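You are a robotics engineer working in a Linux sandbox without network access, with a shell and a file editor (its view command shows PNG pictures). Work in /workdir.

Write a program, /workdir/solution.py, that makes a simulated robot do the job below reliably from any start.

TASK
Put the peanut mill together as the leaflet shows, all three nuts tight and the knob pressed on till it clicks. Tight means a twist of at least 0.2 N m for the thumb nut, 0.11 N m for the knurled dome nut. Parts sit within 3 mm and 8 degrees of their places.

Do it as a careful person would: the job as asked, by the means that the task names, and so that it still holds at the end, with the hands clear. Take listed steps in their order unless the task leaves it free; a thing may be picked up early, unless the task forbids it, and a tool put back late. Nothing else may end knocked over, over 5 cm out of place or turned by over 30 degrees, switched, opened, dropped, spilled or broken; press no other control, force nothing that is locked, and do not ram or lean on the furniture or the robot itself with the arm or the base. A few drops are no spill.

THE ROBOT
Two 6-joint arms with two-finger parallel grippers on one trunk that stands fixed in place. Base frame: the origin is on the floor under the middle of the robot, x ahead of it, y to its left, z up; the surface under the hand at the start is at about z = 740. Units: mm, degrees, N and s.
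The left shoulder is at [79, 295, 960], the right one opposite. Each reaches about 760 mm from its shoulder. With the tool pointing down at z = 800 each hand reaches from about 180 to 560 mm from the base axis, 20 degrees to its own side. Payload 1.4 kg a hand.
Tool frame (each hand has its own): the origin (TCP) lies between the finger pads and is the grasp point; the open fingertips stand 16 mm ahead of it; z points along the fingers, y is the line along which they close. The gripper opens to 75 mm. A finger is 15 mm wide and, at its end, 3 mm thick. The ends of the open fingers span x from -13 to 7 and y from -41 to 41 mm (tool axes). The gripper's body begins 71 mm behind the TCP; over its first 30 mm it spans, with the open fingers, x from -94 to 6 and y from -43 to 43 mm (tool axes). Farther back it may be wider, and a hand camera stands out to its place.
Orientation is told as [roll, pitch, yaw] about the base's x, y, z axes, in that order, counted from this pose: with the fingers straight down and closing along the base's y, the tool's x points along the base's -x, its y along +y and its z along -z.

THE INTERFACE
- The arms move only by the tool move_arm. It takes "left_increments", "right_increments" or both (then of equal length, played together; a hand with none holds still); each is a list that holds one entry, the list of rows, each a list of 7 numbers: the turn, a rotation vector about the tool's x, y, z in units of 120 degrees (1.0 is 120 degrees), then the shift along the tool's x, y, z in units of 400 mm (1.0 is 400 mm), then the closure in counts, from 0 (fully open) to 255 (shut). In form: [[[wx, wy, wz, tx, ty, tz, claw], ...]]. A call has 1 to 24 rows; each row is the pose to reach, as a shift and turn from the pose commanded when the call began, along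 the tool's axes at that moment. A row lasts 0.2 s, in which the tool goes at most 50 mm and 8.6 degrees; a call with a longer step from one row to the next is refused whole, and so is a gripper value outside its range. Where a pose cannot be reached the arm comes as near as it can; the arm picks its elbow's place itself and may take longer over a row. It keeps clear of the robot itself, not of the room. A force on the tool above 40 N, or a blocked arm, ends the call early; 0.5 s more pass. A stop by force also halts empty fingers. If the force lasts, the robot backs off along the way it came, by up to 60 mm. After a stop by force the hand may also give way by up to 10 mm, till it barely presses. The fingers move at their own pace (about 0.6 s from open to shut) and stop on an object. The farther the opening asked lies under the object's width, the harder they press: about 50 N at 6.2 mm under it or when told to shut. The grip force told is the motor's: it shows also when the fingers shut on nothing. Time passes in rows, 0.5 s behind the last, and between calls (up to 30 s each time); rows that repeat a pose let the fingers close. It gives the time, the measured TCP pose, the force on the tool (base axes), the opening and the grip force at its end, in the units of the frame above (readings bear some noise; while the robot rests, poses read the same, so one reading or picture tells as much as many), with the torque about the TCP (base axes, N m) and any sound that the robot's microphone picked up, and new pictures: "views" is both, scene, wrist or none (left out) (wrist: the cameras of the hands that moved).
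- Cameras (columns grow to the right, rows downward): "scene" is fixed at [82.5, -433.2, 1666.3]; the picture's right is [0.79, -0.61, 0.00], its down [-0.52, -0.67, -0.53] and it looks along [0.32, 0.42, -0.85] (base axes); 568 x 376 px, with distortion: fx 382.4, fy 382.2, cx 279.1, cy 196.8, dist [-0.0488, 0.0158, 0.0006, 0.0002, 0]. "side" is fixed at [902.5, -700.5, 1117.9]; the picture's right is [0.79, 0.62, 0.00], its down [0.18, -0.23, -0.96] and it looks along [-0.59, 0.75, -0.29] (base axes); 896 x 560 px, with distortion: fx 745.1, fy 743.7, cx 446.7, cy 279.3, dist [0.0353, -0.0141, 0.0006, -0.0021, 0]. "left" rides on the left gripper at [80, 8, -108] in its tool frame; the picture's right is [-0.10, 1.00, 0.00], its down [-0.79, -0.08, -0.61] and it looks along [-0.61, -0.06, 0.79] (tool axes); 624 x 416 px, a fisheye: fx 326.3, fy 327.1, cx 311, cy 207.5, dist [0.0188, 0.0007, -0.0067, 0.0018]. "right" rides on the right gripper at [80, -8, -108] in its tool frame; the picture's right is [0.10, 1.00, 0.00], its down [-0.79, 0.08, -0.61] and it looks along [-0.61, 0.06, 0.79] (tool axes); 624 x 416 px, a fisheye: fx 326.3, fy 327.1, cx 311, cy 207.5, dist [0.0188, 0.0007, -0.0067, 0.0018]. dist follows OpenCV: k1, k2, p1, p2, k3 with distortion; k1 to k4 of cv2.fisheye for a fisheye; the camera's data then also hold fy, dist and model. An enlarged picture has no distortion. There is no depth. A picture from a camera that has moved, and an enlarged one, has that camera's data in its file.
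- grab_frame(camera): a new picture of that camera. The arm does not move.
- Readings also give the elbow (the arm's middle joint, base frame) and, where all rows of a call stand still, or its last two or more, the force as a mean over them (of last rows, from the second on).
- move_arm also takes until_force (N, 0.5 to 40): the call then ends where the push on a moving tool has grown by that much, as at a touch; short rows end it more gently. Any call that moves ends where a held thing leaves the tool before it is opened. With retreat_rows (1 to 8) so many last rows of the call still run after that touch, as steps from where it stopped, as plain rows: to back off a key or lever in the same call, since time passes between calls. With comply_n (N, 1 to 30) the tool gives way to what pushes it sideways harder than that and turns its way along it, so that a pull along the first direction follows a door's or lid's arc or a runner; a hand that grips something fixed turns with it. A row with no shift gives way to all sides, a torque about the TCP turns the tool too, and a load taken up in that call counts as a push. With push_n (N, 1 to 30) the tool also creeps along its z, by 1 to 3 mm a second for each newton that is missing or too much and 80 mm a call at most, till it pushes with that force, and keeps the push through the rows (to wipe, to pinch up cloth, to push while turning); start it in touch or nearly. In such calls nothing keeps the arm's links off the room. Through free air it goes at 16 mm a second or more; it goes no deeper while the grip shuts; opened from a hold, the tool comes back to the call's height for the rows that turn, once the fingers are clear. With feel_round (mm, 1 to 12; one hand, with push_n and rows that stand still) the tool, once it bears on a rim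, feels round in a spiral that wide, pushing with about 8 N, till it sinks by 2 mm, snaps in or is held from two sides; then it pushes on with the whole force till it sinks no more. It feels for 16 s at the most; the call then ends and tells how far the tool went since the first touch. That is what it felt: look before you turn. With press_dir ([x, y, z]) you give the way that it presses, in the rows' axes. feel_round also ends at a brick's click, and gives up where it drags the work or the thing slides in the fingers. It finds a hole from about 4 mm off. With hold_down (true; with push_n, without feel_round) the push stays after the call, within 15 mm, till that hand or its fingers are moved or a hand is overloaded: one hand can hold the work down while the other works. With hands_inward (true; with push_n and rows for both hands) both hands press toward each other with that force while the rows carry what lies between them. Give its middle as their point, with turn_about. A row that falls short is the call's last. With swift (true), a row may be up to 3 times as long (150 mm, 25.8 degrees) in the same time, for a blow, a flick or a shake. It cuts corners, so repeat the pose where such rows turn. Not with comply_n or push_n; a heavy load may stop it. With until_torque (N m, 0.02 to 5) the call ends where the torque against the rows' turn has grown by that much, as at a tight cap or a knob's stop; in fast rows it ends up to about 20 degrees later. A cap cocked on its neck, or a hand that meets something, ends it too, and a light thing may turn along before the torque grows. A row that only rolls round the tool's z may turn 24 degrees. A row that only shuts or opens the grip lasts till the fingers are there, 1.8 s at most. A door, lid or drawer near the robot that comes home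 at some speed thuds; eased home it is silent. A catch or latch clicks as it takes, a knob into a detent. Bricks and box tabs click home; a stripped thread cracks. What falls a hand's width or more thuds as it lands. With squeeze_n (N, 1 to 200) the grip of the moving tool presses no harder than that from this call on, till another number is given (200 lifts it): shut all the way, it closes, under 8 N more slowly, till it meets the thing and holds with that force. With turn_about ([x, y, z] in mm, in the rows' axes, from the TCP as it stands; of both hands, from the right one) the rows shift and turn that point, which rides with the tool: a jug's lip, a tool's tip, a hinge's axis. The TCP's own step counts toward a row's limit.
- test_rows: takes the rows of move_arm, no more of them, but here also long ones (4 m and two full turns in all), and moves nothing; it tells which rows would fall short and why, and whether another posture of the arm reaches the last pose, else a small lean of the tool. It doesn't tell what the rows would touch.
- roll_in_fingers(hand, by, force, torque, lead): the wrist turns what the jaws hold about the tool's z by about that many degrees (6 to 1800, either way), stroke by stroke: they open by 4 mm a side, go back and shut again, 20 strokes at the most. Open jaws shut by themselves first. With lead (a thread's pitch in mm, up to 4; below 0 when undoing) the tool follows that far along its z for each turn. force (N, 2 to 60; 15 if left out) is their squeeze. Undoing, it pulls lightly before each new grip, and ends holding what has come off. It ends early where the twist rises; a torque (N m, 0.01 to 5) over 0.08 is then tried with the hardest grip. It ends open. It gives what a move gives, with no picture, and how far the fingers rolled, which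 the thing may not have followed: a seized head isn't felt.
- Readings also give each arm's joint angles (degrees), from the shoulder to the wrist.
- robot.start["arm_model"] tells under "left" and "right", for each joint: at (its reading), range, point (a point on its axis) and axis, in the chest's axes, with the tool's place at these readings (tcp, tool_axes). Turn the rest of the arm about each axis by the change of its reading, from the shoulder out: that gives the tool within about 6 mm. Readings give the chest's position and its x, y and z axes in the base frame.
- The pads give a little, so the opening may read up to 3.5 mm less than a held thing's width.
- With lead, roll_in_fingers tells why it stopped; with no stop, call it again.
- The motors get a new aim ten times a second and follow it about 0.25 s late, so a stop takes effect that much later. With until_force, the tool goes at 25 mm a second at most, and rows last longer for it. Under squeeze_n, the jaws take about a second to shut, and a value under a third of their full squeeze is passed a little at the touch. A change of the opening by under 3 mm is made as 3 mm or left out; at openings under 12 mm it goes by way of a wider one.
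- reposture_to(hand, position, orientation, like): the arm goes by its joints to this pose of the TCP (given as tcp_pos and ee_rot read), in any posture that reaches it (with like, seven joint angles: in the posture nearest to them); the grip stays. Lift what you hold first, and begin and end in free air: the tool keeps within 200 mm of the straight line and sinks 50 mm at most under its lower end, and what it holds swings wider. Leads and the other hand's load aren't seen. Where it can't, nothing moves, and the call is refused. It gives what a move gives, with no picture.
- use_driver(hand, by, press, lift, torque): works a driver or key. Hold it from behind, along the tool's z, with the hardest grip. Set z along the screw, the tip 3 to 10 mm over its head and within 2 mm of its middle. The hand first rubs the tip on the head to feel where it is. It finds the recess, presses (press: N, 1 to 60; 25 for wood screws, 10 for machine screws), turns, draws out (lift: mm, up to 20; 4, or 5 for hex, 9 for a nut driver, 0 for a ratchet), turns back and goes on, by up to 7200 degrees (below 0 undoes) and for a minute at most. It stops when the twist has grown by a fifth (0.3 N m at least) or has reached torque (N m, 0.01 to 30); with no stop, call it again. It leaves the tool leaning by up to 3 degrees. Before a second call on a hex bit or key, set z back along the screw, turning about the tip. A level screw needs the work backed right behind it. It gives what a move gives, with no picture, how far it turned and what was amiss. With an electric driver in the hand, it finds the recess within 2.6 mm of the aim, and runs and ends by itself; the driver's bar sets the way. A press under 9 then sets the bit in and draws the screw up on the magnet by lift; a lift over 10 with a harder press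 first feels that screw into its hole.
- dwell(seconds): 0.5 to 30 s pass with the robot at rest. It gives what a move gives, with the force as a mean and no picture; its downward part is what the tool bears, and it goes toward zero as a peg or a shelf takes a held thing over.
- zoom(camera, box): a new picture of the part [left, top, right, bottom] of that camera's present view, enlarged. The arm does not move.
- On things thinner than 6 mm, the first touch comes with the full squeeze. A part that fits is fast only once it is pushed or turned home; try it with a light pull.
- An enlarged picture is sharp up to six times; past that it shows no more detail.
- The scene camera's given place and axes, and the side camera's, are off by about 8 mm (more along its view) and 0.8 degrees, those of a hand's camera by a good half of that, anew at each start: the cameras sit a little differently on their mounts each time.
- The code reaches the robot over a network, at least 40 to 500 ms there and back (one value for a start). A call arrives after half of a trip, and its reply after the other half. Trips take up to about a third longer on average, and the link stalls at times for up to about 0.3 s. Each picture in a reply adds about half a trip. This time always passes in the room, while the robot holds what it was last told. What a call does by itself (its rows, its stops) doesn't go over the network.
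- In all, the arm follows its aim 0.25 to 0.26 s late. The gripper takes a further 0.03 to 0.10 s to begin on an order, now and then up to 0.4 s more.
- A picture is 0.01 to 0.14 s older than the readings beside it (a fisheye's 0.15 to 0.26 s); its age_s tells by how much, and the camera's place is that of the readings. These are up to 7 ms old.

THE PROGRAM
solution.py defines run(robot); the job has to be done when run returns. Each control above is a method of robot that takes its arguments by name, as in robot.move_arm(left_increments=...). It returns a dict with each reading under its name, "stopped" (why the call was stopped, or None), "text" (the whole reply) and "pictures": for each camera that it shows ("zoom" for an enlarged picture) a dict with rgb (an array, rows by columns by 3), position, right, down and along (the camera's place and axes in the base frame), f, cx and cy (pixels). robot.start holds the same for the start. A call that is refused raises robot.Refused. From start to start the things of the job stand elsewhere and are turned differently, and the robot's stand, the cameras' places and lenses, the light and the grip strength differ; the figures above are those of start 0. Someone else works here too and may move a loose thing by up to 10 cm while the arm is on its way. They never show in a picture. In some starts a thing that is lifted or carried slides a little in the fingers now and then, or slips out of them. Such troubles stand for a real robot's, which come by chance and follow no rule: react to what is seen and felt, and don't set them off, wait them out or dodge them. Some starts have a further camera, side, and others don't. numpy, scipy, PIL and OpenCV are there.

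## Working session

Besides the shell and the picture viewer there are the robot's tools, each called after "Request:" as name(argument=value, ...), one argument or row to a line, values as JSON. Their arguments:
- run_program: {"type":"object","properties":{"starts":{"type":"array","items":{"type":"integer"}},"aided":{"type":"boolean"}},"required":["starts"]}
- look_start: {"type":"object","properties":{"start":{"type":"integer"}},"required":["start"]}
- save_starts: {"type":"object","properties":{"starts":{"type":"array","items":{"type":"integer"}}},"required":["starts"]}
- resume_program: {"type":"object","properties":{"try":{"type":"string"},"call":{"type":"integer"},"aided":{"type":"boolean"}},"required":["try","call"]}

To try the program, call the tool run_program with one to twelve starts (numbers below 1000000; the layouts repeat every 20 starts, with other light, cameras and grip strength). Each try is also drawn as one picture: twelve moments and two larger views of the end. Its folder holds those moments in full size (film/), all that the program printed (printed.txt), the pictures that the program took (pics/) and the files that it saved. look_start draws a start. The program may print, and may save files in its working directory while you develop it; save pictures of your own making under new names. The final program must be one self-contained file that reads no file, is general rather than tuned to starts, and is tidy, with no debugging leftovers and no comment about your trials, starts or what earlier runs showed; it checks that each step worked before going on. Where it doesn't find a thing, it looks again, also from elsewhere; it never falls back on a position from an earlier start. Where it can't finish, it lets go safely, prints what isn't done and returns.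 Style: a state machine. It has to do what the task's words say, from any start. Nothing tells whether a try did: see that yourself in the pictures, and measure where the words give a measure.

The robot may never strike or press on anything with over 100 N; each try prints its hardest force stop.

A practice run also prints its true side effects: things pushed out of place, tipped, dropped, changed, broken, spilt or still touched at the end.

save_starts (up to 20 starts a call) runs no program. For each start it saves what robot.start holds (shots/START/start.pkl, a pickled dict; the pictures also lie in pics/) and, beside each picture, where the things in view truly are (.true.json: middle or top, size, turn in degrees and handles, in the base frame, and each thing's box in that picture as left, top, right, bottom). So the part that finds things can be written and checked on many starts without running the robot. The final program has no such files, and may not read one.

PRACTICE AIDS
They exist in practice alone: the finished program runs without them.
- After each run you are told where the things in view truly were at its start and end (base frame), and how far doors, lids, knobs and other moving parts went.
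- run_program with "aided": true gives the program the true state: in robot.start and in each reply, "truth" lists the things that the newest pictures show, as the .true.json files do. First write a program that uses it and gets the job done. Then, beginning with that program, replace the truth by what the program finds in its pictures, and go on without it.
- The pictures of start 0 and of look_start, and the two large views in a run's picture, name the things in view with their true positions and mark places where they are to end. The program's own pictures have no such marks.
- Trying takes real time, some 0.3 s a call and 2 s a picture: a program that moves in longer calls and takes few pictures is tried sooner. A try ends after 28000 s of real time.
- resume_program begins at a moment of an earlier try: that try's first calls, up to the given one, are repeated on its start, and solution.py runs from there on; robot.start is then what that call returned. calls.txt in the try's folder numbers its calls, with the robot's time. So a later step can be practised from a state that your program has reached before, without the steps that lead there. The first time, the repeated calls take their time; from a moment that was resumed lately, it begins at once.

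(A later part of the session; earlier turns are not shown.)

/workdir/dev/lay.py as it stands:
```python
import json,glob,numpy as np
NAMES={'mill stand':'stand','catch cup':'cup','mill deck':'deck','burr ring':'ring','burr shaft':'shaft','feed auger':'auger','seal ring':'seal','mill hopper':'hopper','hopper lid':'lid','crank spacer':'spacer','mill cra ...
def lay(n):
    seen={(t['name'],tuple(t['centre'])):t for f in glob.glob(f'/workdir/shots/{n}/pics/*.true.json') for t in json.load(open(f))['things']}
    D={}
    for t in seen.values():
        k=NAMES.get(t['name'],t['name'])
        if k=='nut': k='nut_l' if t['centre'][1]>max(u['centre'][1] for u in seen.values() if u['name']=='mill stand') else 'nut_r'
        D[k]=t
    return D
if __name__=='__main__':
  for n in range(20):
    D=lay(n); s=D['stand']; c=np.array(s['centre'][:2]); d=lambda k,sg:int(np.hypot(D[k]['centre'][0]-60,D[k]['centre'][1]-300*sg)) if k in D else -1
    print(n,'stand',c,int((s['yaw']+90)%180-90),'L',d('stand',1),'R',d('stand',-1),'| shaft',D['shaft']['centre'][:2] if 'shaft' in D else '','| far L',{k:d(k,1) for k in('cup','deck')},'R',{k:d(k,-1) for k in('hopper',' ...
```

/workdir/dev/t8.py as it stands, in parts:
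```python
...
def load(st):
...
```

```bash
cd /workdir; ls runs/013_start1 runs/013_start6 | head -120 | tr '\n' ' '; echo; cat runs/013_start6/notes.log | cut -c1-260 | tail -40; cat dev/x_phys.py | sed -n 60,112p
```

```text
runs/013_start1: 0030_pre_deck.jpg 0041_deck.jpg 0046_deck.jpg 0052_deck.jpg 0062_deck.jpg 0068_deck.jpg 0073_deck.jpg 0083_deck.jpg 0088_look.jpg 0092_pre_ring.jpg 0101_ring.jpg 0107_ring.jpg 0117_ring.jpg 0123_ring.jpg 0127_ring.jpg 0134_ring.jpg 0139_look.jpg 0143_pre_shaft.jpg 0154_shaft.jpg 0160_shaft.jpg 0166_shaft.jpg 0171_look.jpg 0175_pre_hopper.jpg 0188_hopper.jpg 0195_hopper.jpg 0204_hopper.jpg 0209_look.jpg 0213_pre_lid.jpg 0225_lid.jpg 0230_lid.jpg 0241_lid.jpg 0246_look.jpg 0250_pre_spacer.jpg calls.log calls.txt data.pkl film film.png notes.log pics printed.txt solution.py state_139.pkl state_171.pkl state_209.pkl state_246.pkl state_88.pkl  runs/013_start6: 0057_pre_deck.jpg 0069_deck.jpg 0075_deck.jpg 0081_deck.jpg 0084_deck.jpg 0095_deck.jpg 0100_look.jpg 0104_pre_hopper.jpg 0114_hopper.jpg 0122_hopper.jpg 0130_hopper.jpg 0135_look.jpg 0139_pre_nut.jpg 0148_nut.jpg 0152_nut.jpg 0155_nut.jpg 0160_nut.jpg 0170_nut.jpg 0178_nut.jpg 0183_look.jpg 0187_pre_nut.jpg 0199_nut.jpg 0205_nut.jpg 0209_nut.jpg 0218_nut.jpg 0225_nut.jpg 0230_look.jpg calls.log calls.txt data.pkl film film.png notes.log pics printed.txt solution.py state_100.pkl state_135.pkl state_183.pkl state_230.pkl 
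# 15 drag 0 True [477, -2, 798] yaw -28 tilt 0 z [740, 856] [430. -25. 740.]
# 29 drag 1 True [412, -41, 798] yaw -75 tilt 0 z [740, 856] [430. -25. 740.]
# 41 drag 0 True [412, -41, 798] yaw -75 tilt 0 z [740, 856] [430. -25. 740.]
# 53 drag 0 True [413, -40, 798] yaw -76 tilt 0 z [740, 856] [430. -25. 740.]
# 54 == deck left score 10.4 open 18 tilt 35 q [ 4. 61. 61. 39. 33. 61.] rest 0.0 cpu 1.5
# 57 close deck 0.87 [609.62 275.97 761.08] [610, 275, 761] yaw -90 tilt 0 z [749, 773]
# 69 gauge sta.91 dec.93 bias [-0.3 -0.2 -1.6] 0.3 rel [-5.78  1.32 66.56] lean [ 2.58 -2.24] yaw -0.3 [408, -39, 888] yaw -76 tilt 3 z [871, 906]
# 75 gauge sta.94 dec.94 bias [-1.2 -0.5 -1.8] 0.3 rel [-1.49 -0.94 49.91] lean [ 0.42 -0.46] yaw -0.2 [412, -41, 872] yaw -76 tilt 1 z [858, 885]
# 81 gauge sta.93 dec.94 bias [-1.8 -1.2 -2.1] 0.4 rel [-0.39 -1.29 53.46] lean [ 0.18 -0.08] yaw 0.2 [413, -41, 875] yaw -76 tilt 0 z [863, 888]
# 84 gauge sta.94 dec.94 bias [-2.  -1.2 -1.7] 0.4 rel [-0.29 -0.14 50.91] lean [ 0.08 -0.01] yaw 0.2 [413, -40, 873] yaw -75 tilt 0 z [860, 885]
# 95 gauge sta.88 dec.95 bias [-1.8 -0.8 -1.2] 0.1 rel [-0.34  0.71  1.03] lean [0.44 0.06] yaw 0.1 [413, -40, 823] yaw -76 tilt 0 z [810, 835]
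# 100 gauge sta.88 dec.90 bias [-1.4 -0.8 -1.1] 0.2
# 100 == hopper right score 10.1 open 75.0 tilt 40 q [-11.  58.  68.  21. -24. -32.] rest 0.0 cpu 1.9
# 104 close hopper 0.92 [ 638.77 -362.63  774.08] [638, -362, 774] yaw 120 tilt 0 z [749, 800]
# 114 gauge sta.87 dec.90 hop.95 bias [-0.2  0.  -0.5] 0.4 rel [  1.52   2.74 116.45] lean [ 1.05 -0.36] yaw 0.5 [414, -38, 975] yaw 105 tilt 1 z [948, 1001]
# 122 gauge sta.90 dec.94 hop.93 bias [-0.9  0.7 -0.5] 0.3 rel [-1.    0.47 26.08] lean [0.23 0.14] yaw 0.3 [411, -40, 885] yaw 105 tilt 0 z [859, 911]
# 130 gauge sta.90 dec.96 hop.93 bias [-0.6  0.3 -0.1] 0.3 rel [0.87 0.25 1.53] lean [-0.15 -0.22] yaw 0.1 [413, -40, 860] yaw 104 tilt 0 z [834, 886]
# 135 gauge sta.88 dec.95 hop.92 bias [-0.  -0.3 -0.1] 0.3
# 135 == left nut left score 9.3 open 43 tilt 30 q [ -7.  32. 118.  -1.  -5. -10.] rest 9.6 cpu 2.8
# 139 close left nut 0.99 [484.24 262.95 756.4 ] [484, 259, 756] yaw 172 tilt 0 z [749, 764]
# 148 gauge sta.89 dec.95 hop.90 nut.81 bias [-0.6  0.5  0.9] 0.2 rel [ 1.08  0.89 43.4 ] lean [-0.15 -0.77] yaw 30.4 [395, 33, 889] yaw 135 tilt 1 z [881, 896]
# 152 gauge sta.97 dec1.00 hop.98 nut.96 bias [-1.3 -0.3  0.7] 0.2 rel [-0.76 -1.84 23.69] lean [0.07 0.48] yaw 30.2 [393, 31, 869] yaw 135 tilt 1 z [861, 877]
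# 155 gauge sta.96 dec1.01 hop.98 nut.96 bias [-1.8 -0.7  0.4] 0.2 rel [-0.86 -1.16 21.92] lean [0.37 0.3 ] yaw 30.3 [393, 31, 867] yaw 135 tilt 1 z [859, 875]
# 160 gauge sta.98 dec1.00 hop.97 nut.96 bias [-1.7 -0.4  0.5] 0.2 rel [ 0.49 -0.2  22.62] lean [0.15 0.01] yaw 30.6 [395, 32, 868] yaw 135 tilt 0 z [860, 875]
# 170 gauge sta.96 dec1.00 hop.98 nut.97 bias [-1.7 -0.6  0.3] 0.2 rel [ 0.48 -0.86 19.84] lean [0.17 0.09] yaw 30.5 [395, 31, 865] yaw 135 tilt 0 z [858, 873]
# 178 gauge sta.99 dec1.00 hop.98 nut.96 bias [-1.7 -0.7  0.2] 0.2 rel [-0.01 -0.05 12.05] lean [-0.5  -0.07] yaw 30.3 [394, 32, 857] yaw 135 tilt 1 z [850, 865]
# 183 gauge dec1.01 hop.98 nut.97 bias [-1.3 -0.2  0.9] 0.2
# 183 == right nut right score 9.6 open 43 tilt 20 q [  8.  27. 124.   9.  -2.  -5.] rest 9.6 cpu 1.9
# 187 close right nut 0.98 [ 415.81 -251.03  756.37] [415, -250, 756] yaw -90 tilt 0 z [749, 764]
# 199 gauge sta.90 dec.90 hop.90 nut.92 nut.91 bias [-0.3 -0.5  0.6] 0.3 rel [-0.7   0.34 43.28] lean [-0.33 -0.11] yaw -0.3 [431, -113, 889] yaw -75 tilt 1 z [881, 896]
# 205 gauge sta.97 dec.89 hop.99 nut.96 bias [-0.9  0.  -0. ] 0.3 rel [-1.66  0.6  19.41] lean [ 0.42 -0.21] yaw -0.1 [430, -112, 865] yaw -75 tilt 1 z [857, 872]
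# 209 gauge sta.98 dec.96 hop.99 nut.97 bias [-0.9 -0.   0. ] 0.3 rel [-0.27 -0.23 21.58] lean [ 0.2  -0.08] yaw -0.1 [431, -113, 867] yaw -75 tilt 0 z [859, 875]
# 218 gauge sta.98 dec.97 hop.99 nut.96 bias [-0.9 -0.3 -0.1] 0.3 rel [ 0.59  0.03 21.25] lean [-0.03 -0.05] yaw -0.2 [432, -113, 867] yaw -75 tilt 1 z [859, 874]
# 225 gauge sta.97 dec.99 hop.99 nut.97 bias [-1.1 -0.2 -0.2] 0.3 rel [-0.16 -0.13  9.82] lean [0.62 0.32] yaw -0.2 [432, -113, 855] yaw -75 tilt 0 z [848, 863]
# 230 gauge sta.95 dec.97 hop1.00 nut.97 bias [-1.2 -0.1  0.2] 0.3
    V=next(T for da in (80,70,60,50) for d in (280,250,320) for T in [view_pose(o,Q,d,65*DEG,heading(Q-a.shoulder)+da*DEG)] if o.slack(T)>0 and sc.clearance(o,T,sc.obstacles(o))>15); sc.travel(o,V)
    def measure(tag,wide=False):
        vs=[snap(sc,b,Q,30) for b in (a,o)]; T0=a.T
        if wide: vs+=[snap(sc,b,st.middle,120,v.frame) for b,v in zip((a,o),vs)]
        Fs=Frame(st.T,0.1*DEG,1); Fn=Frame(a.T@a.grip,2*DEG,1.5,parent=vs[0].frame); M=fit(vs,[(st.shape,Fs),(n.shape,Fn)],(4,2,1)); overlay(tag,M)
        a.grip=inv(vs[0].frame.T)@Fn.T; S=T0@inv(vs[0].frame.T)@Fs.T; rel=inv(Fs.T)@Fn.T
        print(tag,R.n,'rel',rel[:3,3]-q,'axis',rel[:2,2]/DEG,round(agreement(M,Fs),2),round(agreement(M,Fn),2),'S',S[:3,3],brief(R.truth['nut_l']),'F',a.force)
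        return lambda z:pose(rz(yaw),apply(S,q)+UP*z)@inv(a.grip)
    goal=measure('m0',True); a.settle(goal(4),0.4); goal=measure('m1'); a.settle(goal(2),0.4)
    for z in (0,-2,-4,-7,-10,-14):
        a.line(goal(z),3); m=a.miss(goal(z)); print(z,m[3:],a.force)
        if m[5]>-1.5: a.make_up(m,False)
        if m[5]<-7: break
    measure('m2'); base=goal(0); axis=(base@a.grip)[:3,3]; sc.travel(o,rest_pose(o))
    def at(k,dz): return a.aim(a.joints_for(shifted(about(axis,rz(k*DEG))@base,UP*dz)))
    def stroke(a0,a1,dz,step=8,**kw):
        a.play([at(k,dz) for k in np.linspace(a0,a1,int(abs(a1-a0)/step)+2)[1:]],**kw); m=a.miss(shifted(about(axis,rz(a1*DEG))@base,UP*dz))
        print('  stroke',a1,round(dz,1),m[:3]/DEG,m[3:],a.force,a.reply['left_moment'],R.extra,file=R.log)
    def tell(): snap(sc,a,Q,25); print(R.n,brief(R.truth['nut_l']),a.reply['left_moment'][2],R.extra)
    a.trim[:]=0
    stroke(0,-45,-8); z0=a.T[2,3]-base[2,3]; tell()
    for i in range(22):
        stroke(-45,-45,z0); a.jaws(38); stroke(-45,45,z0,20,swift=True); a.jaws(0); stroke(45,-45,z0-4); z0=a.T[2,3]-base[2,3]; tell()
        z0=R.truth['nut_l']['foot_top_z'][0]-856
        if i in(0,3): stroke(-45,-45,z0+10); tell()
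    stroke(-45,-45,z0); a.jaws(45); a.line(shifted(a.T,[0,0,60]))
def deck(R,sc,sync):
    a=sc.arms[0]; d=sc.things['deck']; P=d.T[:3,3]
    def best(c,op): return max(((min(sc.clearance(a,T,sc.obstacles(a,d),op),sc.clearance(a,shifted(T,[0,0,30]),sc.obstacles(a,d),op),12)+min(a.slack(T),.2),i,T) for i,T in enumerate(c) if min(a.slack(T),a.slack(shifted(T,[0,0,50])))>0))
    c,i,G=best([grasp_at(P,y*DEG,t*DEG,11.5,(2,12)) for y in range(-60,61,10) for t in (35,40)],26); print(c,i)
    a.jaws(18); sc.travel(a,shifted(G,[0,0,30])); a.settle(shifted(G,[0,0,14])); a.settle(G); see(R,sc,a,'deck','in'); a.jaws(60); see(R,sc,a,'deck','spread'); print(a.reply['left_grasp_force'])
    print(a.line(shifted(G,[0,0,30]),5),a.miss(G)); see(R,sc,a,'deck','lifted',80); a.note(R.dwell(seconds=10)); see(R,sc,a,'deck','later',80); a.line(G,5); a.jaws(18); a.line(shifted(G,[0,0,45])); see(R,sc,a,'deck','left'); sync(['deck'])
    c,i,G=best([grasp_at(apply(d.T,[x,0,0]),heading(d.T[:,0])+y*DEG,t*DEG,11.5,(2,12)) for y in (90,-90) for x in (-55,55) for t in (35,40)],75); print(c,i)
    a.jaws(75); sc.travel(a,shifted(G,[0,0,30])); a.settle(shifted(G,[0,0,14])); v=snap(sc,a,d.middle,100); F=Frame(d.T,0.5*DEG,2); M=fit([v],[(d.shape,F)],(4,2,1),sc.bodies(d)); overlay('deck',M); G=a.T@inv(v.frame.T)@F.T@inv(d.T)@G
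    a.settle(shifted(G,[0,0,12])); a.settle(G); a.jaws(0); see(R,sc,a,'deck','gripped',80)
    print(a.line(shifted(G,[0,0,30]),5),a.miss(G)); see(R,sc,a,'deck','lifted',80); a.note(R.dwell(seconds=10)); see(R,sc,a,'deck','later',80); a.line(G,5); a.jaws(75); a.line(shifted(G,[0,0,45])); see(R,sc,a,'deck','left')
def seal(R,sc,sync):
    a=sc.arms[0]; t=sc.things['seal']; r=sc.things['ring']
    def look(t,rad=12):
        v=snap(sc,a,t.middle,t.shape.radius+rad); T=search([v],t.shape,[t.T],(8,8,0),0.6)[0][1]; F=Frame(T,0.3*DEG,[5,5,0.5]); M=fit([v],[(t.shape,F)],(2,1)); return a.T@inv(v.frame.T)@F.T
    y=heading(t.T[:3,3]-a.shoulder); G=grasp_at(t.T[:3,3],y,30*DEG,-2,(2,12.5))
    a.jaws(70); sc.travel(a,back(grasp_at(r.T[:3,3]+[0,0,20],y,30*DEG,-2,(2,12.5)),40)); Tr=look(r); sc.travel(a,back(G,40)); T=look(t); G=shifted(G,(T-t.T)[:3,3]); a.settle(G)
    a.jaws(58); a.jaws(50.5); print(a.opening,a.reply['left_grasp_force']); a.line(shifted(G,[0,0,40]),8); see(R,sc,a,'seal','lifted',40)
    H=grasp_at(Tr[:3,3]+[0,0,20],y,30*DEG,-2,(2,12.5)); a.settle(shifted(H,[0,0,20])); a.settle(shifted(H,[0,0,4])); see(R,sc,a,'seal','over',40)
    for z in (-2,-6,-10,-14):
        a.line(shifted(H,[0,0,z]),3); m=a.miss(shifted(H,[0,0,z])); print(z,m[3:]); see(R,sc,a,'seal','down',40)
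        if m[5]<-6: break
    a.jaws(66); a.line(back(a.T,40)); see(R,sc,a,'seal','left',40,r.middle); print(brief(R.truth['ring']))
def run(robot):
  try:
    R,sc,sync=setup(robot)
    {9:nut,6:drag,1:seal,15:drag}[START](R,sc,sync)
  except Exception: print(''.join(traceback.format_exc().splitlines(True)[-7:]))
```

View /workdir/start0/pics/000_side.png

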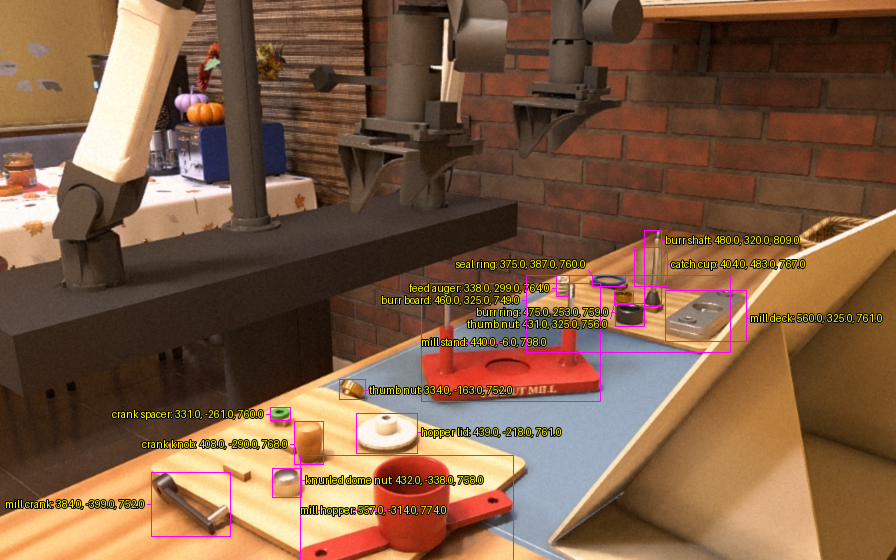

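```bash
cd /workdir; cat dev/mont.py; ls runs/008_start9 | head -30 | tr '\n' ' '; ls runs/008_start9/pics | wc -l; python3 - <<'E'
import pickle
L=pickle.load(open('runs/008_start9/log.pkl','rb'))
print(type(L),len(L)); 
for i,l in enumerate(L):
    print(i,[ (k if not isinstance(v,str) else (k,v)) for k,v in l.items()] if i<2 else l.get('tag'),end='; ')
C=pickle.load(open('runs/008_start9/cams2.pkl','rb')); print(type(C),list(C)[:50] if isinstance(C,dict) else len(C))
E
python3 - <<'E'
import sys; sys.path.insert(0,'/workdir/dev')
from lay import lay
D=lay(1)
for k in ('nut_l','crank','spacer','board_r','board_l','knob','dome'): print(k,D[k])
print([k for k in D])
E
```

```text
import cv2,numpy as np
def mont(ims,cols,size,out='/workdir/m.png',labels=None):
    T=[]
    for i,im in enumerate(ims):
        s=min(size[0]/im.shape[1],size[1]/im.shape[0]); a=cv2.resize(im,None,fx=s,fy=s,interpolation=cv2.INTER_AREA if s<1 else cv2.INTER_CUBIC)
        c=np.zeros((size[1],size[0],3),np.uint8); a=a[:size[1],:size[0]]; c[:a.shape[0],:a.shape[1]]=a
        if labels: cv2.putText(c,str(labels[i]),(3,14),0,0.5,(255,255,0),1,cv2.LINE_AA)
        T.append(c)
    while len(T)%cols: T.append(np.zeros_like(T[0]))
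    cv2.imwrite(out,np.vstack([np.hstack(T[i:i+cols]) for i in range(0,len(T),cols)])[:,:,::-1])
calls.txt cams.pkl cams2.pkl film film.png log.pkl pics printed.txt solution.py 188
<class 'list'> 137
0 ['position', 'right', 'down', 'along', 'f', 'cx', 'cy', 'fy', 'dist', ('model', 'radial'), 'age_s', 'rgb', ('kind', 'pic'), ('cam', 'scene'), ('tag', 'scene'), 'truth', 'r']; 1 ['position', 'right', 'down', 'along', 'f', 'cx', 'cy', 'age_s', 'rgb', ('kind', 'pic'), ('cam', 'scene'), ('tag', 'scene'), 'truth', 'r']; 2 scene; 3 scene; 4 None; 5 survey; 6 survey; 7 survey; 8 None; 9 survey; 10 survey; 11 survey; 12 None; 13 survey; 14 survey; 15 survey; 16 None; 17 survey; 18 survey; 19 survey; 20 None; 21 None; 22 fingers; 23 None; 24 fingers; 25 None; 26 fingers; 27 None; 28 fingers; 29 None; 30 mill stand; 31 mill stand; 32 None; 33 mill stand; 34 mill stand; 35 None; 36 mill stand; 37 mill stand; 38 None; 39 mill stand; 40 mill stand; 41 None; 42 mill stand; 43 mill stand; 44 None; 45 mill stand; 46 mill stand; 47 None; 48 mill stand; 49 mill stand; 50 None; 51 catch cup; 52 catch cup; 53 None; 54 burr ring; 55 burr ring; 56 None; 57 burr shaft; 58 burr shaft; 59 None; 60 feed auger; 61 feed auger; 62 None; 63 seal ring; 64 seal ring; 65 None; 66 thumb nut; 67 thumb nut; 68 None; 69 None; 70 survey; 71 survey; 72 survey; 73 None; 74 survey; 75 survey; 76 survey; 77 None; 78 survey; 79 survey; 80 survey; 81 None; 82 survey; 83 survey; 84 survey; 85 None; 86 None; 87 fingers; 88 None; 89 fingers; 90 None; 91 fingers; 92 None; 93 fingers; 94 None; 95 mill stand; 96 mill stand; 97 None; 98 mill stand; 99 mill stand; 100 None; 101 mill stand; 102 mill stand; 103 None; 104 mill stand; 105 mill stand; 106 None; 107 mill stand; 108 mill stand; 109 None; 110 mill stand; 111 mill stand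; 112 None; 113 mill stand; 114 mill stand; 115 None; 116 mill hopper; 117 mill hopper; 118 None; 119 hopper lid; 120 hopper lid; 121 None; 122 crank spacer; 123 crank spacer; 124 None; 125 mill crank; 126 mill crank; 127 None; 128 thumb nut; 129 thumb nut; 130 None; 131 knurled dome nut; 132 knurled dome nut; 133 None; 134 crank knob; 135 crank knob; 136 None; <class 'tuple'> 3
nut_l {'name': 'thumb nut', 'centre': [487.0, 276.0, 756.0], 'size': [27.0, 27.0, 15.0], 'yaw': 169.0, 'tilt': 0, 'foot_top_z': [749.0, 764.0], 'box': [370, 179, 392, 200]}
crank {'name': 'mill crank', 'centre': [418.0, -283.0, 760.0], 'size': [88.0, 23.0, 23.0], 'yaw': 41.0, 'tilt': 0, 'foot_top_z': [749.0, 772.0], 'box': [18, 179, 58, 217]}
spacer {'name': 'crank spacer', 'centre': [405.0, -205.0, 760.0], 'size': [20.0, 20.0, 5.0], 'yaw': -90.0, 'tilt': 0, 'foot_top_z': [758.0, 763.0], 'box': [53, 181, 65, 195]}Traceback (most recent call last):
  File "<stdin>", line 4, in <module>
KeyError: 'board_r'
```

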